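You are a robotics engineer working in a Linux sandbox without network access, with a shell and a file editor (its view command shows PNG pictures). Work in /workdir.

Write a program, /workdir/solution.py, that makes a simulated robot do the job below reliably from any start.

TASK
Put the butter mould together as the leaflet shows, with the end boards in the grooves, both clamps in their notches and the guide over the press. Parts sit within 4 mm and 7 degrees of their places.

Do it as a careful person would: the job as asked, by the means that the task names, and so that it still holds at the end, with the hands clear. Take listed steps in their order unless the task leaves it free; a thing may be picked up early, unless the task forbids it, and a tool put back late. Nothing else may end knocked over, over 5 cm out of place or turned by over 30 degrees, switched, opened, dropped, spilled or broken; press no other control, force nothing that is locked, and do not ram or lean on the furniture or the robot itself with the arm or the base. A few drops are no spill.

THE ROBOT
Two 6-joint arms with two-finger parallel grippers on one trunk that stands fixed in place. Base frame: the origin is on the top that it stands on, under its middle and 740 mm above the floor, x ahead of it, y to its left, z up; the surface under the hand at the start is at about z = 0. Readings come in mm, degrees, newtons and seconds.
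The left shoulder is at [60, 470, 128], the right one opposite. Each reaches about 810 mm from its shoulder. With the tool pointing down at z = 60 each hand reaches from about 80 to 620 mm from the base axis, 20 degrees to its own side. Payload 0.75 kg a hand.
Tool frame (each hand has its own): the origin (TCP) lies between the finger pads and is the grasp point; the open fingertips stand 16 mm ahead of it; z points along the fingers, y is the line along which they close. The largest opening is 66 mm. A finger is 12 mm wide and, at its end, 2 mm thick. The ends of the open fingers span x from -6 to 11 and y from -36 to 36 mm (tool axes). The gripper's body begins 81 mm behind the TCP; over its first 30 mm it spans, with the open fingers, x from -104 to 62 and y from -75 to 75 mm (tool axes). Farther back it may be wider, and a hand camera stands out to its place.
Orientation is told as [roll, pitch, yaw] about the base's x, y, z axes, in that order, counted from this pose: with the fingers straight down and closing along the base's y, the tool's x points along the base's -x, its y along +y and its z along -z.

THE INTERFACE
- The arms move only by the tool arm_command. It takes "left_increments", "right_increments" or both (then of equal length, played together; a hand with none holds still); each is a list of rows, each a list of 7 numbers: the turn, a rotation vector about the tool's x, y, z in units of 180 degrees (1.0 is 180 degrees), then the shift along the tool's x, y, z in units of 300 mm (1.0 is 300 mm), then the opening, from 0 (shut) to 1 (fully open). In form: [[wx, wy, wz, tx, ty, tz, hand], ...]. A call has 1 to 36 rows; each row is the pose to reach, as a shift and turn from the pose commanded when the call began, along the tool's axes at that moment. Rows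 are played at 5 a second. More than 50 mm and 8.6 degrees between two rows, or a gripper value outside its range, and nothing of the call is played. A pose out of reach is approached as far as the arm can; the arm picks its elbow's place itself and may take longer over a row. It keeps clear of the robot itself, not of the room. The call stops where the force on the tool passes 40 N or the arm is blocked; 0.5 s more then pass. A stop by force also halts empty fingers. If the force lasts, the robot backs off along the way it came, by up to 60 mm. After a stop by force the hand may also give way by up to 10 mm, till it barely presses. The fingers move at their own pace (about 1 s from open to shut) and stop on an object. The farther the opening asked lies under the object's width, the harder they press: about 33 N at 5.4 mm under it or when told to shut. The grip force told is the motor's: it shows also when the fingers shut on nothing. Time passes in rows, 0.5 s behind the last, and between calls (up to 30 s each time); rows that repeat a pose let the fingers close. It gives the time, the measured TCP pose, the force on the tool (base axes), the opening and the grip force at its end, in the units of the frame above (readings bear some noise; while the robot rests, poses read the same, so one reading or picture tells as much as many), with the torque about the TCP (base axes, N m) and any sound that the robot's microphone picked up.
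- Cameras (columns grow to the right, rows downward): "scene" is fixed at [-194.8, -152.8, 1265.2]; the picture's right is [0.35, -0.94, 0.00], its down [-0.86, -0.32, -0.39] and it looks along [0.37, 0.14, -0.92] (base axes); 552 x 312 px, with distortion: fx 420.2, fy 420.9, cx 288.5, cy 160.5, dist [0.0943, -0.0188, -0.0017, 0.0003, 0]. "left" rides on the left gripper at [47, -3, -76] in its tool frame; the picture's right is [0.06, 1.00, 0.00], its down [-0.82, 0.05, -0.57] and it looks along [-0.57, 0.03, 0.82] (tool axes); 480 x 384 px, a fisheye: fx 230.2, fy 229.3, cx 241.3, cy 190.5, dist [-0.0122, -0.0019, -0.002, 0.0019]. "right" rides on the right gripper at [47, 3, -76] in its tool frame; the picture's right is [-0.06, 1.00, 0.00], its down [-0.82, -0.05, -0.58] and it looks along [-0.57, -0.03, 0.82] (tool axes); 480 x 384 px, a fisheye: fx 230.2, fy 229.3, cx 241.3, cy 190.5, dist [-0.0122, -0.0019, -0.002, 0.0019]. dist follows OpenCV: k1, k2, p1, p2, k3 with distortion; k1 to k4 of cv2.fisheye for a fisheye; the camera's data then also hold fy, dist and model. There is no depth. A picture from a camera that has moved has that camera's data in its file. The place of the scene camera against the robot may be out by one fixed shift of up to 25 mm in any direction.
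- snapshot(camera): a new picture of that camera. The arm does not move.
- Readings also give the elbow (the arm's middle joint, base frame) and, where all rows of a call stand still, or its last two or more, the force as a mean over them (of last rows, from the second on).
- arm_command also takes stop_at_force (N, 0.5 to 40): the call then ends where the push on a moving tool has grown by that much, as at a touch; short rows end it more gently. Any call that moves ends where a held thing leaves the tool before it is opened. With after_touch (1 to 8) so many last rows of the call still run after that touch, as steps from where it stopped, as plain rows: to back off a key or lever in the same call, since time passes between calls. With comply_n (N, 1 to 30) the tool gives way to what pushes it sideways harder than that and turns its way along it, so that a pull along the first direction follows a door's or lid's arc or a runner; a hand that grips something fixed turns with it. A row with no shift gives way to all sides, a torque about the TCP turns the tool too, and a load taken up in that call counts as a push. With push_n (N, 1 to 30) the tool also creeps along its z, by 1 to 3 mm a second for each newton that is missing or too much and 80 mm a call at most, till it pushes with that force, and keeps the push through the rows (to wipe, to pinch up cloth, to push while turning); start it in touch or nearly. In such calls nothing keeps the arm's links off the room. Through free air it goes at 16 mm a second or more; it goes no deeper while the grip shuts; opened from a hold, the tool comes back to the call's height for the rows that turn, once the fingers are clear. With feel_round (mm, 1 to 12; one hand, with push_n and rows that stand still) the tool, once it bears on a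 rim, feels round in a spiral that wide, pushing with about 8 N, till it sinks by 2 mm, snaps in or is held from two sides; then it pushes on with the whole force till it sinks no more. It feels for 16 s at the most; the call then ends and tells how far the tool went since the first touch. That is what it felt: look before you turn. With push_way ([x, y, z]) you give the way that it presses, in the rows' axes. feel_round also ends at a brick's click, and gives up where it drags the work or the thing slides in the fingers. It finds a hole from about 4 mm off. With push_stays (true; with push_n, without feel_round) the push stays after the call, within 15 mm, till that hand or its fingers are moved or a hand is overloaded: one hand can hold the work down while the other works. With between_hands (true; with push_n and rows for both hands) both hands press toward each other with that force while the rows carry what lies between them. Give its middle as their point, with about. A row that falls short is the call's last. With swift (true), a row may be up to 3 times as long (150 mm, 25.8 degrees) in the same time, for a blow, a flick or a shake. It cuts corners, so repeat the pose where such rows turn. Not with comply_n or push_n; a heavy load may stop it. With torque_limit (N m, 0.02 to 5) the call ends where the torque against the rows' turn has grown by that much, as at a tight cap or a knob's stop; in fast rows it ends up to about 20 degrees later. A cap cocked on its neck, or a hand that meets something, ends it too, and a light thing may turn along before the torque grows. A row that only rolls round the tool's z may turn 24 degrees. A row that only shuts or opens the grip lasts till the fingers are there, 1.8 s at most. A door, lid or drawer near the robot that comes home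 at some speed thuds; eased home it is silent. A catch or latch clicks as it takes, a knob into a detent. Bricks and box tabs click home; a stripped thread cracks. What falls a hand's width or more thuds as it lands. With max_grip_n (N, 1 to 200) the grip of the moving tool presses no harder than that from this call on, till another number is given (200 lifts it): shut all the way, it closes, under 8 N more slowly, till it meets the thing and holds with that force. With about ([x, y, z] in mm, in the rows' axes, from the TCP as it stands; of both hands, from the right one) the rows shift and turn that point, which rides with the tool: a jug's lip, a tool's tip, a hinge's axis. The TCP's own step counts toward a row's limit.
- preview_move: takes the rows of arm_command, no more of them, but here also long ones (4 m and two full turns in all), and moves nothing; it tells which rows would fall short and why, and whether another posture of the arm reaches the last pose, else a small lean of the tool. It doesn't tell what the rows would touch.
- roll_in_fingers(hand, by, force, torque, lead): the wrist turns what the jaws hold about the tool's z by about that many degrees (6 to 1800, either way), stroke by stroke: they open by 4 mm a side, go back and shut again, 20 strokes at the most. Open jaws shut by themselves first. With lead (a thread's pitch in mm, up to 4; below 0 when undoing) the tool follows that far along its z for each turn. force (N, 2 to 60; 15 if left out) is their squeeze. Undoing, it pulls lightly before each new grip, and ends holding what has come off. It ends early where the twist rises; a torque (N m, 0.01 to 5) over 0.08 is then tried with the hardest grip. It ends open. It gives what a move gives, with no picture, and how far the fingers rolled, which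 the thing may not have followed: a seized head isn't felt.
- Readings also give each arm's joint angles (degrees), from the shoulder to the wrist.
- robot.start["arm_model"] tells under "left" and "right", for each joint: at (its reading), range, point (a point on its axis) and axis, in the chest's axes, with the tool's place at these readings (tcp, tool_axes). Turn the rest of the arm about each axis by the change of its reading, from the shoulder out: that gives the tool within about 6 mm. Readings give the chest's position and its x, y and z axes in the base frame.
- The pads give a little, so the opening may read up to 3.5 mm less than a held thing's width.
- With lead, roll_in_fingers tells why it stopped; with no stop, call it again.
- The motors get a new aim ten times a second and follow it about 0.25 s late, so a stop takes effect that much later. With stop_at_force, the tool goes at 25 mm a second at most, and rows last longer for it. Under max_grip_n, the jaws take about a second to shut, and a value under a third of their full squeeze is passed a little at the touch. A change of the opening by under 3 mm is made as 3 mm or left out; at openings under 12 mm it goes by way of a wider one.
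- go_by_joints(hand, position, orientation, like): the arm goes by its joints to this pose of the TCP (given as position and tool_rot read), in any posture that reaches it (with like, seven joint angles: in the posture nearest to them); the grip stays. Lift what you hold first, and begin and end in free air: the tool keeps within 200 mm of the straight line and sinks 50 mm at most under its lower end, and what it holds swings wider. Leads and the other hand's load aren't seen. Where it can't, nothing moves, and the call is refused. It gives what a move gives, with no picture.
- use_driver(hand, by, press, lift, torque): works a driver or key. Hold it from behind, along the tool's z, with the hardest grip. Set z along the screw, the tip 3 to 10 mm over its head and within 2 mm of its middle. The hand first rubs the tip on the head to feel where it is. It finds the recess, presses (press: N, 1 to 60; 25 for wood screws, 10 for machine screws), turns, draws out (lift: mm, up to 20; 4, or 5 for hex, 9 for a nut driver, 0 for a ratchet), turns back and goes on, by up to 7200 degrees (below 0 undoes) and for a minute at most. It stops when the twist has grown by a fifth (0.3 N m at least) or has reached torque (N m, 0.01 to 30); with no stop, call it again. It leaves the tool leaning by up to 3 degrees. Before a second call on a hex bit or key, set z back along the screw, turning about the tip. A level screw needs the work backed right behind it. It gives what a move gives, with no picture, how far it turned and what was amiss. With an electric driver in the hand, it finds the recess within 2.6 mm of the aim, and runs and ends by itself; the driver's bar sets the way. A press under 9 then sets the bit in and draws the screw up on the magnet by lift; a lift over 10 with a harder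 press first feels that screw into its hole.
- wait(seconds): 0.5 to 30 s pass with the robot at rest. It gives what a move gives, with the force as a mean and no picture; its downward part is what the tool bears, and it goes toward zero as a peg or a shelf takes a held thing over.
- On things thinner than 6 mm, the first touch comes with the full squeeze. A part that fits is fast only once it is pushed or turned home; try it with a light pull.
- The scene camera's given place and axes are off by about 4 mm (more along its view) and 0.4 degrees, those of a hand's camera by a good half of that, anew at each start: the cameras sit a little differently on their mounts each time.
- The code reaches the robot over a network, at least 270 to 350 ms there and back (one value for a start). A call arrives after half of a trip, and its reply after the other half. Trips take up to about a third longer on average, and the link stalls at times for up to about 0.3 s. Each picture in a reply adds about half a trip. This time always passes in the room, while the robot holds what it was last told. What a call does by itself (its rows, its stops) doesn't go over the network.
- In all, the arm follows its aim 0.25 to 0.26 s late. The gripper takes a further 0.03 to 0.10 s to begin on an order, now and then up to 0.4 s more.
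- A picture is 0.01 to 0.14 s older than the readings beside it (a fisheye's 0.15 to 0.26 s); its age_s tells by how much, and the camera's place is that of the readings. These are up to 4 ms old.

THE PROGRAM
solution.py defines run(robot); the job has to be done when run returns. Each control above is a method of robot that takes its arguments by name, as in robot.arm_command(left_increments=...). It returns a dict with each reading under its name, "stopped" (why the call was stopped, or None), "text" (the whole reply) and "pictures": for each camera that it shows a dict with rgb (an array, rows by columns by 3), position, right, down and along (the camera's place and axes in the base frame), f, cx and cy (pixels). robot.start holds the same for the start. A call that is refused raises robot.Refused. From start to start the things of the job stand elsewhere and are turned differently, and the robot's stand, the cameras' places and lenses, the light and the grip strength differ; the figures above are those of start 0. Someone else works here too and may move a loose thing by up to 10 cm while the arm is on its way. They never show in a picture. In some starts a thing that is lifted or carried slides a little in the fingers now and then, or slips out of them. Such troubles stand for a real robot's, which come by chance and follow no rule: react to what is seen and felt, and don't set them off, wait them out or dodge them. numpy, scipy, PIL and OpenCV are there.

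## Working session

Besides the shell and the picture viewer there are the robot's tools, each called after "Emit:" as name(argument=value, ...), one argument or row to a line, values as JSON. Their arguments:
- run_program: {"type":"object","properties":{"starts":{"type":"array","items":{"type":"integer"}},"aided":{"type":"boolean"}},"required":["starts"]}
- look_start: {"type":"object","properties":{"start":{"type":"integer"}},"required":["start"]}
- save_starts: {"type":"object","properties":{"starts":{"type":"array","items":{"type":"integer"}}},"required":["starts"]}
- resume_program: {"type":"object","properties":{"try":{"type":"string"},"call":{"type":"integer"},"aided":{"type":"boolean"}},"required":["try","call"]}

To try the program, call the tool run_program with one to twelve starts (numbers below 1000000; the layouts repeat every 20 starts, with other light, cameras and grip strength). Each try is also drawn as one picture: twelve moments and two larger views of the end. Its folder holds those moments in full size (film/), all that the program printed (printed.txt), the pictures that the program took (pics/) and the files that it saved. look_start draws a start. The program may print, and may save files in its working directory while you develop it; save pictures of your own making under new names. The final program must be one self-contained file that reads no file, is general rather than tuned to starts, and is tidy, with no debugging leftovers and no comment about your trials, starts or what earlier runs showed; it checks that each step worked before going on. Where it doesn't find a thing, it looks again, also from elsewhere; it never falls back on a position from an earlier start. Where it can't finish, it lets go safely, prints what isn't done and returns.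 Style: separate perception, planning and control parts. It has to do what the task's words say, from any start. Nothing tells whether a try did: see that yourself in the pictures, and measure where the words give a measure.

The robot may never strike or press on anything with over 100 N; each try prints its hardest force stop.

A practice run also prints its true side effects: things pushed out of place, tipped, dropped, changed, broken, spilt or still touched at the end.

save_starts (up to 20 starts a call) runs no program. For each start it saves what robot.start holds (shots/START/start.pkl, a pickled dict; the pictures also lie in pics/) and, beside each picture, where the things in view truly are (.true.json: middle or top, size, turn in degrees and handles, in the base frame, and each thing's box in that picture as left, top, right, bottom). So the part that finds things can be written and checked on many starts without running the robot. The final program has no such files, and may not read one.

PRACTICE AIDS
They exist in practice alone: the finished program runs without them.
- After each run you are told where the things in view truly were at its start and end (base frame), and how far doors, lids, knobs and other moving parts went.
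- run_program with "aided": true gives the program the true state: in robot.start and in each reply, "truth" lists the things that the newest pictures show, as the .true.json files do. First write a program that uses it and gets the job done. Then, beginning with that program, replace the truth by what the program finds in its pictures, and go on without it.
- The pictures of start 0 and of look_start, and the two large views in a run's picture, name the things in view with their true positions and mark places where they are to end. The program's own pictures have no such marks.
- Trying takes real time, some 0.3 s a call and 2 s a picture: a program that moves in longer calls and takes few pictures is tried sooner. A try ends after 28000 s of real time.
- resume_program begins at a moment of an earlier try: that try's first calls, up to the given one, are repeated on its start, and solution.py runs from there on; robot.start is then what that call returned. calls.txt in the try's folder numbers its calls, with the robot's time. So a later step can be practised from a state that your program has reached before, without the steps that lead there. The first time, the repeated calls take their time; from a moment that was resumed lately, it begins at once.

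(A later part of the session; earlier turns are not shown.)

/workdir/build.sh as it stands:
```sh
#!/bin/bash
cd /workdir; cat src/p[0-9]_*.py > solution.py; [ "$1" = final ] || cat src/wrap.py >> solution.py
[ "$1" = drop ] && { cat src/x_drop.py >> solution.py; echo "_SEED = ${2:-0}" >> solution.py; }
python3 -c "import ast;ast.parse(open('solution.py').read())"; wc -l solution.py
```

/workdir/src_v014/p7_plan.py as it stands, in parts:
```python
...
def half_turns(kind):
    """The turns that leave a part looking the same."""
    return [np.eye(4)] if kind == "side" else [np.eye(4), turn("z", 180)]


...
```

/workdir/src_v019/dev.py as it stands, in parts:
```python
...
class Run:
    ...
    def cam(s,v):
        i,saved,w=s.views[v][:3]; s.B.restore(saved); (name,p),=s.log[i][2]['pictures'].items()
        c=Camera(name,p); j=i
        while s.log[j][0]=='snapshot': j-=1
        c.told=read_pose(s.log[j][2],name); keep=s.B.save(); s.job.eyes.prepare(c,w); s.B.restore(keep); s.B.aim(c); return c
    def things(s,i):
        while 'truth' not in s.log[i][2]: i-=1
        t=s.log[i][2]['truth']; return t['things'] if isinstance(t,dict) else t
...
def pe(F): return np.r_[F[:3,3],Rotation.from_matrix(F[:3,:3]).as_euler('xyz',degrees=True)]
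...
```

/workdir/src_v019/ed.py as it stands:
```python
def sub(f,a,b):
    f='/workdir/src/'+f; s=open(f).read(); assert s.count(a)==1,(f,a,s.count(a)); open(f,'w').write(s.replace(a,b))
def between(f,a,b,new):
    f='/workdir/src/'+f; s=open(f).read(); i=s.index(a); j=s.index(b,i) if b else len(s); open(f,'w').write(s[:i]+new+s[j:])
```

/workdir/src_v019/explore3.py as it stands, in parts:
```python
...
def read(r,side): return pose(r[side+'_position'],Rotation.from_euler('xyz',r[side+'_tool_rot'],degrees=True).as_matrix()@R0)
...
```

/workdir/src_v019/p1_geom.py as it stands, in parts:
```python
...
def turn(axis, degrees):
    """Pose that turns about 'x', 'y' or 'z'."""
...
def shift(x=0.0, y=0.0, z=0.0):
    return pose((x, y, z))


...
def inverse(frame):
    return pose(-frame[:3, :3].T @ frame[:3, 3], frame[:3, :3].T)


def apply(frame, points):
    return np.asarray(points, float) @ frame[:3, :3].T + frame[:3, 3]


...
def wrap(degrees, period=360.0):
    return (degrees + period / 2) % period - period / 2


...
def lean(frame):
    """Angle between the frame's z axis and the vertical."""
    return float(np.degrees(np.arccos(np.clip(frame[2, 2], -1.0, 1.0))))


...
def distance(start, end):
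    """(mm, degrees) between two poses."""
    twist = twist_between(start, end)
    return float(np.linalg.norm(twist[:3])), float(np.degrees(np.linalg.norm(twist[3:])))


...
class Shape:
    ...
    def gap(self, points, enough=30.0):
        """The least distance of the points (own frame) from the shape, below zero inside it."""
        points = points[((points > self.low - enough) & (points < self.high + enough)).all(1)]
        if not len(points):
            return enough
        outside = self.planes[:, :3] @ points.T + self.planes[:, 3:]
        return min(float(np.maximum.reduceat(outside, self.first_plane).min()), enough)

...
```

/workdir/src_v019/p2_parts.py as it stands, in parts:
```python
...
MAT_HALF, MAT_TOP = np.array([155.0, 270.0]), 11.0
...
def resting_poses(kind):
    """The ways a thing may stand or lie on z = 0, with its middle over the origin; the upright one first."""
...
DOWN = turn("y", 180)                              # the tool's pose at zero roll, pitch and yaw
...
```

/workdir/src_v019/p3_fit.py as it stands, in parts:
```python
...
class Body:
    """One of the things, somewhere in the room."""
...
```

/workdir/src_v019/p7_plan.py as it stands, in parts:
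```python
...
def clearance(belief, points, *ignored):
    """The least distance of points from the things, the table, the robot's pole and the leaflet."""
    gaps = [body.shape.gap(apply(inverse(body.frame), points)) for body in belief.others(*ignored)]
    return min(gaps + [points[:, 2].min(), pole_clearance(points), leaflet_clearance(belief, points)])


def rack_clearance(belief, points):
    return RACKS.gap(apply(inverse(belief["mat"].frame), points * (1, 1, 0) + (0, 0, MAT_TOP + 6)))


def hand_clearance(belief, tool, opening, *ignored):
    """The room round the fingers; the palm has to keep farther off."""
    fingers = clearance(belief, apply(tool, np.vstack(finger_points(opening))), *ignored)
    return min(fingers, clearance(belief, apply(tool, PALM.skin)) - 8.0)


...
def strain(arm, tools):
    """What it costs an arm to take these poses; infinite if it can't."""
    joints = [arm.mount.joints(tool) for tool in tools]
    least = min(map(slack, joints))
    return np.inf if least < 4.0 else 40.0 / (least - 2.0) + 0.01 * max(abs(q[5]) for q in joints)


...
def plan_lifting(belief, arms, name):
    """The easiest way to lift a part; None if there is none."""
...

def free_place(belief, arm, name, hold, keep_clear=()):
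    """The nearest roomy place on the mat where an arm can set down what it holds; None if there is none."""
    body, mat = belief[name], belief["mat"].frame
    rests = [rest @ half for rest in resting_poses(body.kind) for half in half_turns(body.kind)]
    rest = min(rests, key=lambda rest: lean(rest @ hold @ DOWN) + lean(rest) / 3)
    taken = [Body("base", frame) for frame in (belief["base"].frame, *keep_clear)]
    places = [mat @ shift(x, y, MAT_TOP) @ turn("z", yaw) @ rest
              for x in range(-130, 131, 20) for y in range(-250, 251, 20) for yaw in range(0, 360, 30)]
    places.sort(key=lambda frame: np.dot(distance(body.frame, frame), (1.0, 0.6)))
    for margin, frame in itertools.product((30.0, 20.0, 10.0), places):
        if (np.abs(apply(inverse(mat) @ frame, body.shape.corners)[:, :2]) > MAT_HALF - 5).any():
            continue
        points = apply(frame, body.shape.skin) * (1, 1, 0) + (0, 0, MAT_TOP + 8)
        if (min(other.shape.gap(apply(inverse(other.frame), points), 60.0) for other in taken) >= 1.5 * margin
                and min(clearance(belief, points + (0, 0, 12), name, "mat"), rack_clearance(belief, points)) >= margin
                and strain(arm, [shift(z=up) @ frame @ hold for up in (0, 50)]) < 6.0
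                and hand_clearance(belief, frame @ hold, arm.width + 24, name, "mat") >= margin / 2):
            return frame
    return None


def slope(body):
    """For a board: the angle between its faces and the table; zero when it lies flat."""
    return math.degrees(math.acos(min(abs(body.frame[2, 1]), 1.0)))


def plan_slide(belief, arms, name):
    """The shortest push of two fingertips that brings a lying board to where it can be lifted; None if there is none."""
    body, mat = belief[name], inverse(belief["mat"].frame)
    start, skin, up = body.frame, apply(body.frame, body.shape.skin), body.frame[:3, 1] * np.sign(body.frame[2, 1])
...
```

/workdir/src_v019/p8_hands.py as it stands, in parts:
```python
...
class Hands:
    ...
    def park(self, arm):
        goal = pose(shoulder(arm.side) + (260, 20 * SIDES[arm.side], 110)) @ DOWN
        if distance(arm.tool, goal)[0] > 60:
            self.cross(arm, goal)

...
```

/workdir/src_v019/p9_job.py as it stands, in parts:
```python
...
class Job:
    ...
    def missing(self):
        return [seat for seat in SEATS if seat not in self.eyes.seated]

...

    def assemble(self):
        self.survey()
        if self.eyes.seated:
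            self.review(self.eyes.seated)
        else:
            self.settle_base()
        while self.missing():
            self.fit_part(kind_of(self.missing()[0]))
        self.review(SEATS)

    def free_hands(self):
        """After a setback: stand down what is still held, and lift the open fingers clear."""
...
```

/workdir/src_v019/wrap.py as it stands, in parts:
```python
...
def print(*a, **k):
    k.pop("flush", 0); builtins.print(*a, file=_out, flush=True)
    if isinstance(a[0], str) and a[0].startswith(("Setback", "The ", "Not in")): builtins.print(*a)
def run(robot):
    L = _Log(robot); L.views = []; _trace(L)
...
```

```bash
cd /workdir && cat src/p8_hands.py
```

```text
# ======================================================================================
# Control: handling the things, with a look at every step
# ======================================================================================

class Hands:
    """Both arms, guided by their cameras."""

    def __init__(self, robot):
        mounts = {}
        for side in SIDES:
            camera = Camera(side, robot.start["pictures"][side])
            mounts[side] = HandMount(side, find_lens(camera, inverse(read_pose(robot.start, side)) @ camera.told))
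        self.belief = Belief({"scene": FixedMount(), **mounts})
        self.eyes = Eyes(robot, self.belief)
        self.arms = {side: Arm(robot, side, mounts[side]) for side in SIDES}
        self.camera = None                         # the newest picture of a hand
        self.gripped = {}                          # for each hand: its opening when it last shut on a thing

    def held_by(self, arm):
        return self.belief.held.get(arm.side, [None])[0]

    def carried(self, arm):
        """The pose of what an arm holds, in its tool's frame."""
        return arm.mount.lens @ self.belief.held[arm.side][1]

    # ---- getting about

    def go(self, arm, goal):
        """Take an arm to a tool pose, with the other arm out of the way."""
        for other in self.arms.values():
            if other is not arm:
                self.park(other)
        self.cross(arm, goal)

    def cross(self, arm, goal):
        """Take an arm to a tool pose, passing over everything."""
        name, below = self.held_by(arm), FINGERTIP + 4
        if name:
            points = apply(self.carried(arm), self.belief[name].shape.corners)
            below = max(-(points @ tool[2, :3]).min() for tool in (arm.tool, goal))
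        others = self.belief.others(*map(self.held_by, self.arms.values()))
        tops = [apply(body.frame, body.shape.corners)[:, 2].max() for body in others]
        near = np.linalg.norm((goal - arm.tool)[:2, 3]) < 20 and distance(arm.tool, goal)[1] < 12
        arm.travel(goal, 0.0 if near else min(max(tops + [115.0]), 215.0) + below + 22, 30.0 if name else 42.0)

    def park(self, arm):
        goal = pose(shoulder(arm.side) + (260, 20 * SIDES[arm.side], 110)) @ DOWN
        if distance(arm.tool, goal)[0] > 60:
            self.cross(arm, goal)

    # ---- looking

    def look(self, arm, wanted=None):
        """Take a picture with a hand; tells for each thing in view whether it is where it is believed."""
        self.camera = self.eyes.hand_picture(arm.side, arm.told, arm.width)
        return self.eyes.track(self.camera, wanted)

    def inspect(self, spot, range_, wanted=None, arms=None):
        """Look at a spot with an empty hand; None if no hand gets there."""
        view = viewpoint([arm for arm in arms or self.arms.values() if not self.held_by(arm)], spot, range_)
        if view is None:
            return None
        arm, tool = view
        arm.opening = FULL_OPENING
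        self.go(arm, tool)
        return self.look(arm, wanted)

    def overview(self):
        """A picture of the scene camera, with the arms out of its way."""
        for arm in self.arms.values():
            self.park(arm)
        return self.eyes.scene_picture({side: arm.joints for side, arm in self.arms.items()})

    def views_of_table(self, last=None):
        """Pictures to search for a thing, each with a point to search round: near its last place, then from all round."""
        if last is not None and self.camera is not None:
            yield self.camera, last
        scene = self.overview()
        yield scene, None
        mat = self.belief["mat"].frame if "mat" in self.belief.bodies else shift(*MAT_AREA.mean(0))
        spots = [apply(mat, (x, y, 0)) for y in (-270, 270, 0) for x in (90, -90)]
        spots.sort(key=lambda spot: scene.sample(scene.project(spot)[None, None], scene.usable)[0, 0])
        for spot in ([] if last is None else [last]) + spots:
            if self.inspect(spot, 290.0) is not None:
                yield self.camera, None

    def confirm(self, name):
        """Look from near by at a thing that has been sighted; tells whether it is there."""
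        middle = self.belief[name].middle
        verdict = self.inspect(middle, 200.0, name)
        if verdict is None or self.eyes.make_sure(self.camera, name, verdict, sure=0.97):
            return True
        self.eyes.mistaken.append((name, middle))
        return False

    def find_again(self, name):
        """Search for a thing till it is seen from near by."""
        belief, eyes = self.belief, self.eyes
        for camera, around in self.views_of_table(belief[name].middle if name in belief.bodies else eyes.stood.get(name)):
            if eyes.find(camera, name, around) and self.confirm(name):
                return
        if len(eyes.group(name)) == 1 and name in belief.bodies:
            eyes.lose(name)
        raise Trouble(f"the {name} can't be found")

    # ---- taking

    def approach(self, name, planner):
        """Bring a hand over a thing and see it there. Returns the plan, which is made anew if the thing has moved."""
        for _ in range(5):
            plan, believed = planner(), self.belief[name].frame
            if plan is None:
                raise Trouble(f"there is no way to take the {name}")
            arm = plan.lifting.arm
            arm.opening = FULL_OPENING
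            self.go(arm, self.above(name, plan.lifting, 34.0))
            verdict = self.look(arm, name)
            if not self.eyes.make_sure(self.camera, name, verdict):
                self.find_again(name)
            elif max(distance(believed, self.belief[name].frame)) < (12.0 if lean(believed) < 15 else 5.0):
                return plan
        raise Trouble(f"the {name} can't be seen well enough")

    def above(self, name, grasp, gap=None):
        """The tool's pose for a grasp, or with the fingertips a gap over the thing."""
        body = self.belief[name]
        tool = body.frame @ grasp.hold
        if gap is None:
            return tool
        rise = apply(body.frame, body.shape.corners)[:, 2].max() + gap - apply(tool, (0, 0, FINGERTIP))[2]
        return grasp.arm.raised(pose(rise * aslant(tool) * (1, 1, 0)) @ tool, rise)

    def take(self, name, grasp):
        """From over a thing: come down round it and shut the fingers on it."""
        arm, believed = grasp.arm, self.belief[name].frame
        arm.opening = grasp.opening
        arm.move(self.above(name, grasp, 12.0))
        if not self.look(arm, name).get(name) or max(distance(believed, self.belief[name].frame)) > 12.0:
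            raise Trouble(f"the {name} is no longer under the hand")
        way = (self.above(name, grasp) - arm.tool)[:3, 3]
        if grasp.opening - grasp.width < 4.0:
            self.roll_on(arm, self.above(name, grasp))
        else:
            if np.linalg.norm(way - way[2] * aslant(arm.tool)) > 2.0:
                arm.move(self.above(name, grasp, 8.0))
            self.reach(arm, self.above(name, grasp))
        self.grip(name, grasp)

    def reach(self, arm, goal):
        """Move the open fingers exactly to a pose round a thing."""
        for _ in range(4):
            arm.move(goal, 6.0)
            miss = np.abs((inverse(goal) @ arm.tool)[:3, 3])
            if (miss < (2.5, 1.2, 1.5)).all() and distance(goal, arm.tool)[1] < 0.8:
                return
        if miss.max() > 5.0:
            raise Trouble(f"the {arm.side} hand's fingers don't get round the part")

    def roll_on(self, arm, goal):
        """Get the fingers round a thing that only just fits: one goes down beside it and draws it, then the other follows."""
        tip = shift(0, FULL_OPENING / 2, FINGERTIP)

        def rolled(outward, back, degrees):
            return goal @ shift(0, outward, -back) @ tip @ turn("x", degrees) @ inverse(tip)

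        arm.move(rolled(4.0, 14.0, 11.0))
        self.reach(arm, rolled(4.0, 0.0, 11.0))
        for outward, degrees in ((-2.0, 11.0), (-3.5, 4.0), (-4.0, -1.0)):
            arm.move(rolled(outward, 0.0, degrees), 3.0, touching=True)
            if arm.tool[2, 3] > rolled(outward, 0.0, degrees)[2, 3] + 3.0 and arm.load > 4.5:
                raise Trouble(f"the {arm.side} hand's second finger doesn't get round the part")

    def grip(self, name, grasp):
        """Shut the fingers on the thing between them."""
        arm, tool = grasp.arm, grasp.arm.tool
        arm.set_opening(0.0)
        if not max(grasp.width - 5.0, 2.0) < arm.width < grasp.width + 2.5 or arm.width > FULL_OPENING - 0.5:
            raise Trouble(f"the fingers have shut to {arm.width:.0f} mm, not on the {name}")
        self.eyes.grab(arm.side, name, tool, grasp.hold)
        self.gripped[arm.side] = arm.width

    def lift(self, name, plan):
        """Take a thing, see it hang in the fingers, and hand it over if the plan says so."""
        arm = plan.lifting.arm
        self.take(name, plan.lifting)
        arm.move(arm.raised(arm.tool, LIFT), 6.0)
        self.check_hold(arm)
        if plan.offer is not None:
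            self.hand_over(name, plan.lifting, plan.offer, plan.putting)

    def still_holds(self, arm):
        return arm.width > max(self.gripped[arm.side] - 5.0, 0.4 * self.gripped[arm.side])

    def check_hold(self, arm, wanted=None):
        """Look how a thing hangs in the fingers, and where a wanted thing is."""
        if not self.still_holds(arm):
            raise Trouble(f"the {self.held_by(arm)} has slipped out")
        return self.look(arm, wanted)

    # ---- letting go

    def let_go(self, arm, room=11.0):
        """Open the fingers by so much and draw them up off whatever is between them."""
        arm.relax()
        if self.held_by(arm):
            self.eyes.release(arm.side, arm.tool)
        arm.set_opening(min(max(arm.width + room, arm.opening), FULL_OPENING))
        arm.move(arm.raised(arm.tool, 48.0), 7.0)
        arm.opening = FULL_OPENING

    def put_down(self, arm, keep_clear=()):
        """Set what an arm holds down on a free place of the mat."""
        name = self.held_by(arm)
        self.belief[name].frame = arm.tool @ self.carried(arm)
        frame = free_place(self.belief, arm, name, inverse(self.carried(arm)), keep_clear)
        if frame is None:
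            raise Trouble(f"there is no free place for the {name}")
        self.go(arm, arm.raised(frame @ inverse(self.carried(arm)), LIFT + 10))
        for height in (HOVER, 7.0):
            self.check_hold(arm)
            arm.move(shift(z=height) @ frame @ inverse(self.carried(arm)), 4.0)
        arm.move(shift(z=-3.0) @ frame @ inverse(self.carried(arm)), 2.0, touching=True)
        self.let_go(arm, min(HANDLING[kind_of(name)].release, 3 * arm.width))
        self.look(arm, name)

    def shift_base(self, plan):
        """From over the base: pinch its rim and carry it, just off the mat, to a new place."""
        arm, goal = plan.lifting.arm, plan.goal
        self.take("base", plan.lifting)
        start, hold = self.belief["base"].frame, inverse(self.carried(arm))
        level = shift(*start[:2, 3], MAT_TOP) @ turn("z", heading(start))
        for frame in [level, level, *between(level, goal, int(np.dot(distance(level, goal), (1.0, 1.5)) / 40) + 1)]:
            tool = shift(z=14.0) @ frame @ hold
            arm.move(tool, 5.0, touching=frame is not level)
            if distance(arm.tool, tool)[0] > 18.0:
                break
        frame = arm.tool @ inverse(hold)
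        level = shift(*frame[:2, 3], MAT_TOP) @ turn("z", heading(frame))
        arm.move(shift(z=-3.0) @ level @ hold, 3.0, touching=True)
        self.let_go(arm, 9.0)
        self.belief.put("base", level, spread((3.0, 3.0, 0.7), (0.5, 0.5, 3.0)))

    def slide(self, name, plan):
        """From over a lying board: set the fingertips down behind it, push it along, and see where it has got to."""
        arm, start, body = plan.lifting.arm, self.above(name, plan.lifting), self.belief[name]
        way = (apply(plan.goal, body.shape.middle) - body.middle) * (1, 1, 0)
        arm.opening = plan.lifting.opening
        arm.move(shift(z=20.0) @ start)
        self.reach(arm, start)
        for end in between(start, pose(way + 10.0 * unit(way)) @ start, int(np.linalg.norm(way) / 12) + 2):
            arm.move(end, 4.0)
            if distance(arm.tool, end)[0] > 8.0:
                break
        arm.move(pose(-6.0 * unit(way)) @ arm.tool, 4.0)
        arm.move(arm.raised(arm.tool, 90.0))
        self.belief.put(name, plan.goal, spread(8.0, 10.0))
        self.eyes.firm.discard(name)
        self.look(arm)
        self.find_again(name)

    def straighten(self, name, grasp, upright):
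        """Stand a leaning side up in its slot, by shutting the fingers round it."""
        arm, tool = grasp.arm, upright @ grasp.hold
        astride = pose(0.4 * (self.belief[name].middle - apply(upright, SHAPES["side"].middle)) * (1, 1, 0)) @ tool
        arm.opening = FULL_OPENING
        self.go(arm, arm.raised(astride, 55.0))
        arm.move(shift(z=10.0) @ astride, 5.0)
        arm.move(shift(z=10.0) @ tool, 2.0)
        arm.set_opening(grasp.width + 3.0)
        self.let_go(arm, HANDLING["side"].release)
        self.belief.attach(name, upright, "base", spread(0.8, (3.0, 0.3, 0.4), upright))

    def hand_over(self, name, giving, offer, taking):
        """Offer a held thing in a frame and take it with the other hand."""
        giver, taker = giving.arm, taking.arm
        self.go(giver, offer @ inverse(self.carried(giver)))
        self.check_hold(giver)
        taker.opening = taking.opening
        self.cross(taker, self.belief[name].frame @ taking.hold @ shift(z=-70.0))
        self.look(taker)
        taker.move(self.belief[name].frame @ taking.hold @ shift(z=-30.0))
        self.check_hold(giver)
        self.look(taker)
        self.reach(taker, self.above(name, taking))
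        self.grip(name, taking)
        del self.belief.held[giver.side]
        giver.set_opening(min(giving.opening, giving.width + 20.0))
        giver.move(giver.tool @ shift(z=-60.0))
        giver.opening = FULL_OPENING
        self.park(giver)
        self.belief.loosen([name], spread(2.0, 2.0))
        self.check_hold(taker)


class Insertion:
    """Lowers a held part into its seat, gate by gate; heights count from the seat.

    It is never pressed: where it comes to bear on something it is lifted, looked at and tried again.
    """

    TRIES = ((0, 0), (0, 0), (0, 1.1), (0, -1.1), (1.3, 0), (-1.3, 0), (0, 2.0), (0, -2.0))
    LEADS = (4.0, 6.0, 8.0)                        # so far the arm aims below the part at a gate
    BEARING = 6.5                                  # N, read when the part bears on something

    def __init__(self, hands, arm, place):
        self.hands, self.arm, self.place = hands, arm, place    # place() gives the seat's frame
        self.name = hands.held_by(arm)
        self.handling, shape = HANDLING[kind_of(self.name)], hands.belief[self.name].shape
        self.feet = np.array([(x, y, 0) for x in (shape.low[0], shape.high[0]) for y in (shape.low[1], shape.high[1])])
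        self.stance = np.eye(4)                    # how the part is meant to hang, in the seat's frame

    def tool(self, height, stance=None):
        stance = self.stance if stance is None else stance
        return self.place() @ shift(z=height) @ stance @ inverse(self.hands.carried(self.arm))

    def offsets(self):
        """How far the part's lower corners are from where they would be at height zero."""
        frame = inverse(self.place()) @ self.arm.tool @ self.hands.carried(self.arm)
        return apply(frame, self.feet) - apply(self.stance, self.feet)

    def height(self):
        return float(self.offsets()[:, 2].mean())

    def lined_up(self, factor=1.0):
        return (np.abs(self.offsets()[:, :2]).max(0) < factor * np.array(self.handling.play)).all()

    def look(self):
        """Whether the mould shows where it is believed to be."""
        return self.hands.eyes.shows_mould(self.hands.check_hold(self.arm, "base"))

    def run(self):
        self.arrive()
        for gate in self.handling.gates:
            for miss in self.TRIES:
                if self.pass_gate(gate, shift(*miss)) and (gate > self.handling.gates[-1] or self.descend(self.handling.last)):
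                    break
                self.arm.move(shift(z=gate + 12.0 - self.offsets()[:, 2].min()) @ self.arm.tool, 4.0)
                self.hands.eyes.disturb()
            else:
                raise Trouble(f"the {self.name} doesn't go in")

    def arrive(self):
        """Bring the part over its seat and see the mould under it."""
        for _ in range(3):
            self.hands.go(self.arm, self.arm.raised(self.tool(self.handling.gates[0] + HOVER), 8.0))
            if not (self.look() or self.look()):
                self.hands.find_again("base")
            elif np.abs(self.offsets()[:, :2]).max() < 20:
                return
        raise Trouble("the mould can't be seen well enough")

    def pass_gate(self, gate, miss):
        """Aim so far beside a gate and lower the part through it."""
        if self.handling.edge and gate == self.handling.gates[-1]:
            passed = self.tilt_in(gate, miss)
        else:
            self.stance = miss
            self.line_up(gate)
            passed = self.sink(gate - 5.0)
        self.stance = np.eye(4)
        self.look()
        return passed and self.offsets()[:, 2].max() < gate - 2.0

    def tilt_in(self, gate, miss):
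        """Dip one lower edge into the gap, draw it against the gap's wall, and lower the other edge."""
        tilt = self.handling.tilt

        def tilted(end, outward, degrees):
            edge = np.multiply(self.handling.edge, (end, end, 1))
            way = unit(edge * (1, 1, 0))
            return nudged(miss, np.concatenate([outward * way, math.radians(degrees) * np.cross((0, 0, 1), way)]), edge)

        end = max((-1, 1), key=lambda end: slack(self.arm.mount.joints(self.tool(gate + 10.0, tilted(end, -3.0, tilt)))))
        self.stance = tilted(end, -3.0, tilt)
        self.line_up(gate)
        if not self.sink(gate - 4.5) and self.height() > gate - 1.5:
            return False
        for self.stance in (tilted(end, 3.5, tilt), tilted(end, 2.0, 0.0)):
            self.arm.move(self.tool(gate - 6.5), 2.0 + tilt / 5, touching=True)
            self.sink(gate - 5.0)
        return True

    def line_up(self, gate):
        """Hover exactly over a gate, coming down a little with every correction."""
        if self.height() > gate + 14.0 or not self.lined_up(3.0):
            self.arm.move(self.tool(gate + 11.0), 4.0)
        for _ in range(3):
            self.look()
            if self.height() < gate - 3.0 or (self.height() < gate + 10.0 and self.lined_up(1.3)):
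                return
            for _ in range(4):
                height = self.height()
                self.arm.move(self.tool(np.clip(height - 1.5, min(max(height, gate + 3.0), gate + 4.5), gate + 8.5)), 3.0)
                if self.lined_up():
                    break

    def sink(self, height):
        """Lower the part to a height with little force; False if it comes to bear on something before."""
        for lead in self.LEADS:
            before = np.inf
            while height + 1.0 < self.height() < before - 0.6:
                before = self.height()
                self.arm.move(self.tool(max(before - lead, height + 1.5 - lead)), 2.0, touching=True)
            if self.height() <= height + 1.0 or self.arm.load > self.BEARING:
                break
        return self.height() <= height + 1.0

    def descend(self, height):
        """Lower the part between what guides it, keeping it in the middle."""
        before = np.inf
        while height + 8.0 < self.height() < before - 2.0:
            before = self.height()
            self.arm.move(self.tool(max(before - 14.0, height + 5.0)), 4.0)
            self.look()
        return self.sink(height + 1.0)
```

```bash
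cd /workdir && grep -l "left the tool" runs/*/trace.txt runs/*/printed.txt 2>/dev/null | sort | uniq | head -40; echo; grep -n -B8 -A3 "left the tool" runs/019_start109/trace.txt | cut -c1-210 | head -30; cat src/x_drop.py; cat src/slips.py
```

```text
runs/010_start21/printed.txt
runs/010_start35/printed.txt
runs/014_start72/printed.txt
runs/014_start72/trace.txt
runs/017_start69/printed.txt
runs/017_start69/trace.txt
runs/019_start109/printed.txt
runs/019_start109/trace.txt

17-== take ['base']
18-    #12 l n4 at[175.   28.8  65.1] miss[ 1.3 -0.4 -0.3][0.1 0.  0.2] F[ 0.7 -1.9  3.6] w30.0
19-  #13 v3 t62 l 0.5s d[0.2 0.1 0.3]   |base <0.94> 
20-    #14 l n4 at[174.8  28.9  41.2] miss[ 1.  -0.2 -0.6][-0.1  0.1  0.2] F[ 0.9 -1.2  4.5] w30.0
21-    #15 opening 0 -> 17.9 f33.3 at[174.9  29.1  40.5]
22-    #16 l n4 at[173.2  35.5  49.4] miss[-2.4  6.1 -8. ][ 1.6  0.2 -0.5] F[ -0.4  -0.9 -10.9] w17.9
23-    #17 l n3 at[175.8  30.   54.4] miss[ 0.2  0.6 -2.9][ 0.4 -0.1  0.3] F[  1.8  -2.5 -10.6] w17.9
24-   TEXT time: 73.0 | left_position: [206.7, 43.4, 63.8] | left_tool_rot: [0.4, -1.7, -156.5] | left_wrist_force: [1.0, -1.0, 0.3] | left_moment: [0.04, -0.07, -0.01] | left_grip_width: 0.0 | left_gripper_for
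25:Setback: the left arm was stopped: stopped in row 7 (left hand): the held thing left the tool; the commanded pose is now the measured one
26-    #20 opening 11 -> 10.9 f0.1 at[204.4  30.   61.9]
27-    #21 l n7 at[204.2  31.  105.7] miss[-0.2  1.  -4.2][ 0.5  0.1 -0. ] F[ 0.7 -0.2 -5.5] w10.9
28-    #22 l n26 at[318.1 448.2 248.6] miss[-1.9 -1.8 10.6][-0.  -1.8 -0.5] F[ 6.5 -0.2  3. ] w65.9

# ---- development: let parts fall on their way to the mould
class _Dropper(_Log):
    job = None
    def arm_command(s, **kw):
        (key, rows), = kw.items(); call = _Log.__getattr__(s, "arm_command")
        arm = s.job.arms[key.split("_")[0]]; name = s.job.hands.held_by(arm)
        if len(s.log) > 700: raise SystemError("too long")
        if name in s.drops and len(rows) > 12 and rows[0][6] == 0:
            s.drops.remove(name); k = min(int(2 + s.rng.random() * (len(rows) - 6)), 27); o = min((arm.width + 22) / 66, 1.0)
            rows = rows[:k] + [r[:6] + [o] for r in rows[k:k + 2] + 2 * rows[k + 1:k + 2]] + 4 * [rows[k + 1][:6] + [0.0]]
            print("== DROP", name, "at row", k); r = dict(call(**{key: rows})); r["stopped"] = "DROP " + name
            return r
        return call(**kw)
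def run(robot):
    L = _Dropper(robot); L.views = []; _trace(L)
    L.rng = np.random.default_rng(int(abs(robot.start["left_position"][0]) * 10 + abs(robot.start["right_position"][1]) * 1000) + _SEED)
    L.drops = [str(L.rng.choice(NAMES[2:4])), str(L.rng.choice(NAMES[4:6])), str(L.rng.choice(NAMES[6:] + NAMES[8:]))]
    try:
        L.job = Job(L); L.job.run()
    except Exception:
        traceback.print_exc(file=sys.stdout); print(traceback.format_exc())
    finally:
        if type(robot).__name__ != "Replay": pickle.dump((L.log, L.views), open("log.pkl", "wb"))
import sys,re,glob
for f in sorted(sum([glob.glob(f'/workdir/runs/{a}*/*[de].txt') for a in sys.argv[1:]],[])):
    out=[];last=None;held=0;t0=None;n=0
    for l in open(f):
        m=re.search(r' t(\d+) .*\|(\w+ ?\d?) <[^|]*hold \[(.*?)\] \[(.*?)\]',l)
        if 'opening 0 ->' in l and last is None: n+=1
        if re.search(r'opening [1-9]',l): last=None
        if 'left the tool' in l and l.startswith('Setback'): out.append(f'OUT({last and last[1]} after t{last and last[0]})'); last=None
        if m:
            t,name=int(m[1]),m[2]; p=[float(x) for x in m[3].split()]; r=[float(x) for x in m[4].split()]
            if last and last[1]==name:
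                held+=t-last[0]
                if abs(p[2]-last[2][2])>2.5 or abs(r[1]-last[3][1])>3.2: out.append(f't{t} {name} dz{p[2]-last[2][2]:.0f} dx{p[0]-last[2][0]:.0f} dp{r[1]-last[3][1]:.0f}')
            last=(t,name,p,r)
    print(f.split('/')[-2],'grips',n,'held',held,out)
```

```bash
cd /workdir && python3 src/slips.py 019 2>&1 | tail -20; grep -n -A22 "fit_part \['clamp'\]" runs/019_start102/trace.txt | sed -n 24,50p | cut -c1-200
```

```text
019_start102 grips 0 held 0 []
019_start102 grips 9 held 340 ['t188 side 2 dz4 dx-0 dp0', 't408 clamp 1 dz5 dx2 dp-0']
019_start103 grips 0 held 0 []
019_start103 grips 9 held 336 []
019_start104 grips 0 held 0 []
019_start104 grips 10 held 324 ['t203 side 2 dz8 dx-0 dp-1', 't396 clamp 1 dz4 dx-0 dp-0']
019_start105 grips 0 held 0 []
019_start105 grips 9 held 326 ['t348 end 2 dz2 dx1 dp-4', 't487 clamp 2 dz3 dx-0 dp-0', 't575 press dz5 dx-0 dp1', 't608 press dz3 dx1 dp-4']
019_start106 grips 0 held 0 []
019_start106 grips 9 held 333 []
019_start107 grips 0 held 0 []
019_start107 grips 9 held 341 []
019_start108 grips 0 held 0 []
019_start108 grips 9 held 384 ['t114 side 1 dz6 dx0 dp-0', 't306 end 2 dz7 dx-1 dp-3', 't619 press dz3 dx0 dp-1']
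019_start109 grips 0 held 0 ['OUT(None after tNone)']
019_start109 grips 10 held 324 ['OUT(None after tNone)', 't442 clamp 1 dz4 dx1 dp-2']
019_start110 grips 0 held 0 []
019_start110 grips 9 held 334 []
019_start111 grips 0 held 0 []
019_start111 grips 10 held 354 ['t213 side 1 dz4 dx0 dp-0', 't345 end 1 dz2 dx-1 dp-4']
--
258:== fit_part ['clamp']
259-    #205 l n19 at[318.4 450.2 241.2] miss[-1.6  0.2  3.2][-1.2 -0.7  0.2] F[ 7.3 -0.3  3. ] w65.9
260-    #206 r n13 at[ 358.5 -349.2   64.8] miss[ 0.9  2.2 -1.8][-0.3  0.   0.4] F[1.4 0.6 3.9] w65.5
261-  #207 v60 t491 r 0.4s d[-0.2  0.2  0.1] CLAMP2  |clamp 2 <0.01> 
262-== find clamp 2 right #207 False 0s 
263-== find_again ['clamp 2']
264-== find clamp 2 right #207 True 2s q0.96 [  16.8 -303.4   13.1] lean 4 
265-== confirm ['clamp 2']
266-    #208 r n14 at[ 300.7 -301.9   84.9] miss[-0.9  0.3  0.5][-0.3  0.1  0.2] F[1.2 0.9 3. ] w65.5
267-  #209 v61 t499 r 0.3s d[ 0.1  0.2 -0.5]   |clamp 2 <1.00> 
268-== take ['clamp 2']
269-    #210 r n3 at[ 301.5 -305.6   68.7] miss[ 1.   0.7 -0. ][ 0.4  0.1 -0. ] F[1.9 0.9 4.3] w53.4
270-  #211 v62 t501 r 0.2s d[ 0.1 -0.1  0. ]   |clamp 2 <0.98> 
271-    #212 r n4 at[ 301.  -308.1   44.3] miss[ 0.4 -0.3 -0.7][-0.2 -0.  -0.2] F[1.6 0.8 3.1] w53.4
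272-    #213 opening 0 -> 12.9 f28.6 at[ 300.8 -308.3   43.3]
273-    #214 r n6 at[ 299.1 -309.4   76.7] miss[-1.7 -1.1  1.4][0.  0.1 0.2] F[-0.6  0.3 -6.5] w12.9
274-  #215 v63 t509 r 0.2s d[0.1 0.3 0. ]   |clamp 2 <0.96>  hold [-3.8 -0.  43.7] [ -0.2  13.  179.8]
275-    #217 r n43 at[316.3  36.9 164.1] miss[ 0.6  1.5 -5.7][-0.8 -0.1 -0.3] F[11.5 19.4  4. ] w12.9
276-  #218 v64 t520 r 0.7s d[-0.5  0.8  0.5]   |base <0.92>  |clamp 2 <0.96>  hold [-3.7 -0.  44. ] [ -0.1  13.2 179.8]
277-    #219 r n3 at[316.4  35.  153.2] miss[ 1.1  0.1 -2. ][-0.  -0.1 -0.1] F[10.8 19.2  3.4] w12.9
278-  #220 v65 t524 r 0.9s d[0.2 0.2 0.1]   |base <0.93>  |clamp 2 <0.95>  hold [-3.7  0.  44.1] [ -0.   13.3 179.8]
279-    #221 r n1 at[316.2  34.1 151.6] miss[ 0.9 -0.7 -0.2][-0.  -0.2 -0.1] F[ 8.7 16.1  2.4] w12.9
280-  #222 v66 t526 r 0.9s d[ 0.1 -0.1 -0.2]   |base <0.92>  |clamp 2 <0.95>  hold [-3.7 -0.  44. ] [  0.1  13.3 179.8]
```

```bash
cd /workdir && cat src/ed.py; awk 'length>120' src/p[0-9]_*.py | wc -l; awk 'length>130' src/p[0-9]_*.py | wc -l; python3 -m pyflakes --version; python3 -m black --version; python3 -m pycodestyle --version; cat src/dev.py
```

```text
def sub(f,a,b):
    f='/workdir/src/'+f; s=open(f).read(); assert s.count(a)==1,(f,a,s.count(a)); open(f,'w').write(s.replace(a,b))
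def between(f,a,b,new):
    f='/workdir/src/'+f; s=open(f).read(); i=s.index(a); j=s.index(b,i) if b else len(s); open(f,'w').write(s[:i]+new+s[j:])
50
5
import sys,time,pickle,json,glob; sys.path.insert(0,'/workdir/src')
from viewer import grid,lab,pics
for _f in sorted(glob.glob('/workdir/src/p[0-9]_*.py')): exec(compile(open(_f).read(),_f,'exec'))
np.set_printoptions(linewidth=220,suppress=True,precision=2)
KIND={'butter mould base':'base','long mould side':'side','mould end board':'end','mould clamp':'clamp','butter press':'press','press guide':'guide','butter mould board':'mat'}
def truth_frames(things):
    out={}; n={}
    for t in sorted(things,key=lambda t:abs(t['centre'][1])):
        k=KIND.get(t['name'])
        if not k: continue
        n[k]=n.get(k,0)+1; name=k+(' %d'%n[k] if k in('side','end','clamp') else '')
        yaw=t['yaw']+(90 if k in('end','clamp','guide','mat') else 0)
        F=shift(*t['centre'])@turn('z',yaw)
        if t['tilt']>45: F=F@turn('x',t['tilt'])
        out[name]=F@shift(z=-(11.5 if k=='mat' else SHAPES[k].high[2]/2))
    return out
def shot(n):
    s=pickle.load(open(f'/workdir/shots/{n}/start.pkl','rb')); return s,truth_frames(json.load(open(f'/workdir/shots/{n}/pics/000_scene.true.json'))['things'])
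def overlay(cam,bodies,S=2,rgb=None,held=None):
    im=cv2.resize(np.ascontiguousarray(np.clip(cam.rgb if rgb is None else rgb,0,255)[...,::-1].astype(np.uint8)),None,fx=S,fy=S,interpolation=cv2.INTER_CUBIC)
    m=cv2.resize(cam.usable,None,fx=S,fy=S,interpolation=cv2.INTER_NEAREST); im[m==0]=im[m==0]*.75+[30,0,30]
    for b in bodies:
        o=Outline(cam,b,bodies,held=b.name==held)
        if o.count:
            o.search(cam,3)
            for p,m in zip(o.pixels,o.match()): cv2.circle(im,(int((p[0]+.5)*S),int((p[1]+.5)*S)),1,(255,0,0) if m>.5 else (0,0,255),-1)
    return im
class Run:
        s.log,s.views=pickle.load(open(f'/workdir/runs/{path}/log.pkl','rb')); s.start=s.log[0][2]
        class R: start=s.start
        s.job=Job(R); s.B=s.job.belief; s.E=s.job.eyes
    def cam(s,v):
        i,saved,w=s.views[v][:3]; s.B.restore(saved); (name,p),=s.log[i][2]['pictures'].items()
        c=Camera(name,p); j=i
        while s.log[j][0]=='snapshot': j-=1
        c.told=read_pose(s.log[j][2],name); keep=s.B.save(); s.job.eyes.prepare(c,w); s.B.restore(keep); s.B.aim(c); return c
    def things(s,i):
        while 'truth' not in s.log[i][2]: i-=1
        t=s.log[i][2]['truth']; return t['things'] if isinstance(t,dict) else t
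    def show(s,vs,out='/workdir/view/a.png',n=2,S=2,crop=(40,0,440,310)):
        ims=[]
        for v in vs:
            c=s.cam(v); im=overlay(c,s.B.others(),S,held=s.B.held.get(c.name,[0])[0])[crop[1]*S:crop[3]*S,crop[0]*S:crop[2]*S][::-1,::-1]; ims.append(lab(im,v))
        cv2.imwrite(out,grid(ims,n))
def pe(F): return np.r_[F[:3,3],Rotation.from_matrix(F[:3,:3]).as_euler('xyz',degrees=True)]
def sd(B,n): return np.sqrt(np.diag(B.doubt)[B.rows[n]])*[1,1,1,57.3,57.3,57.3]
python3.13: No module named pyflakes
python3.13: No module named black
python3.13: No module named pycodestyle
```

```bash
cd /workdir && python3 - <<'EOF'
exec(open('src/ed.py').read())
sub('p8_hands.py','''        for arm in self.arms.values():
            self.park(arm)
        return self.eyes.scene_picture''','''        for arm in self.arms.values():
            self.park(arm)
        self.camera = None
        return self.eyes.scene_picture''')
sub('p8_hands.py','# the newest picture of a hand','# the picture that a hand has just taken')
between('p7_plan.py','def free_place(','def slope(','''def free_place(belief, arm, name, hold, keep_clear=()):
    """The nearest roomy place, on the mat or else beside it, where an arm can set down what it holds; or None."""
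    body, mat = belief[name], belief["mat"].frame
    rests = [rest @ half for rest in resting_poses(body.kind) for half in half_turns(body.kind)]
    rest = min(rests, key=lambda rest: lean(rest @ hold @ DOWN) + lean(rest) / 3)
    taken = [Body("base", frame) for frame in (belief["base"].frame, *keep_clear)]

    def suits(frame, floor, margin):
        beyond = (np.abs(apply(inverse(mat) @ frame, body.shape.corners)[:, :2]) - MAT_HALF).max(1)
        if beyond.max() > -5.0 if floor else beyond.min() < margin:
            return False
        points = apply(frame, body.shape.skin) * (1, 1, 0) + (0, 0, MAT_TOP + 8)
        return (min(other.shape.gap(apply(inverse(other.frame), points), 60.0) for other in taken) >= 1.5 * margin
                and clearance(belief, points + (0, 0, 12), name, "mat") >= margin
                and rack_clearance(belief, points) >= margin
                and strain(arm, [shift(z=up) @ frame @ hold for up in (0, 50)]) < 6.0
                and hand_clearance(belief, frame @ hold, arm.width + 24, name, "mat") >= margin / 2)

    for floor, ys in ((MAT_TOP, range(-250, 251, 20)), (0.0, (-370, -330, 330, 370))):
        places = [mat @ shift(x, y, floor) @ turn("z", yaw) @ rest
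                  for x in range(-130, 131, 20) for y in ys for yaw in range(0, 360, 30)]
        places.sort(key=lambda frame: np.dot(distance(body.frame, frame), (1.0, 0.6)))
        for margin, frame in itertools.product((30.0, 20.0, 10.0), places):
            if suits(frame, floor, margin):
                return frame
    return None


''')
between('p9_job.py','    def run(self):','    def assemble(','''    def run(self):
        """Whatever goes wrong, the hands are freed, and the job is taken up again from what can be seen."""
        setbacks = []
        while len(setbacks) < self.SETBACKS and max(map(setbacks.count, setbacks), default=0) < self.REPEATS:
            try:
                self.free_hands()
                self.assemble()
                break
            except Exception as trouble:
                print("Setback:", trouble)
                setbacks.append(str(trouble))
        self.withdraw()
        print("Not in place: " + ", ".join(self.missing()) if self.missing() else "The mould is put together.")

    def withdraw(self):
        """End with both hands empty and clear of the things."""
        for _ in range(self.REPEATS):
            try:
                self.free_hands()
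                for arm in self.arms.values():
                    self.hands.park(arm)
                return
            except Exception as trouble:
                print("The hands aren't clear yet:", trouble)

''')
# dev wrapper: show tracebacks of anything that is not a Trouble
s=open('src/wrap.py').read()
s=s.replace('''    k.pop("flush", 0); builtins.print(*a, file=_out, flush=True)
''','''    k.pop("flush", 0); builtins.print(*a, file=_out, flush=True)
    if len(a) > 1 and isinstance(a[1], Exception) and not isinstance(a[1], Trouble): builtins.print("BUG", traceback.format_exc()[-900:]); builtins.print(traceback.format_exc(), file=_out, flush=True)
''')
open('src/wrap.py','w').write(s)
s=open('src/x_drop.py').read()
s=s.replace('raise SystemError("too long")','raise _TooLong()').replace('class _Dropper','class _TooLong(BaseException): pass\nclass _Dropper').replace('''    except Exception:
        traceback''','''    except _TooLong:
        print("The run is too long")
    except Exception:
        traceback''')
open('src/x_drop.py','w').write(s)
EOF
cat > /tmp/t.py <<'EOF'
exec(open('/workdir/src/dev.py').read())
r=Run('019_start111'); r.cam(2); B=r.B; arms=r.job.arms
for name in ('clamp 1','press','side 1','end 1','guide'):
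    p=plan_lifting(B,arms.values(),name); t=time.time()
    f=free_place(B,p.lifting.arm,name,p.lifting.hold); print(name,pe(inverse(B['mat'].frame)@f),time.time()-t)
    kc=[B['mat'].frame@shift(x,y,MAT_TOP) for x in(-100,100) for y in (-200,-70,70,200)]; t=time.time()
    f=free_place(B,p.lifting.arm,name,p.lifting.hold,kc); print('   blocked',None if f is None else pe(inverse(B['mat'].frame)@f),time.time()-t)
EOF
OMP_NUM_THREADS=1 python3 /tmp/t.py
```

```text
clamp 1 [-90.  70.  11.   0.   0. 150.] 0.4486668109893799
   blocked [-70. 370.  -0.   0.   0. 150.] 10.851261854171753
press [110. 190.  11.   0.   0.  90.] 0.4109933376312256
   blocked [ 50. 370.  -0.   0.   0.  90.] 34.147846937179565
side 1 [-50. 110.  11.   0.   0.   0.] 3.251399278640747
   blocked [-50. 370.  -0.   0.   0. 180.] 27.13247323036194
end 1 [  10. -210.   11.    0.    0.    0.] 0.5576891899108887
   blocked [ -50. -330.    0.    0.    0.    0.] 13.398685693740845
guide [50. 10. 11.  0.  0. 90.] 0.36370849609375
   blocked [  50. -330.    0.    0.    0.    0.] 10.737772703170776
```

```bash
cd /workdir && ./build.sh drop 7
```

```text
2670 solution.py
```

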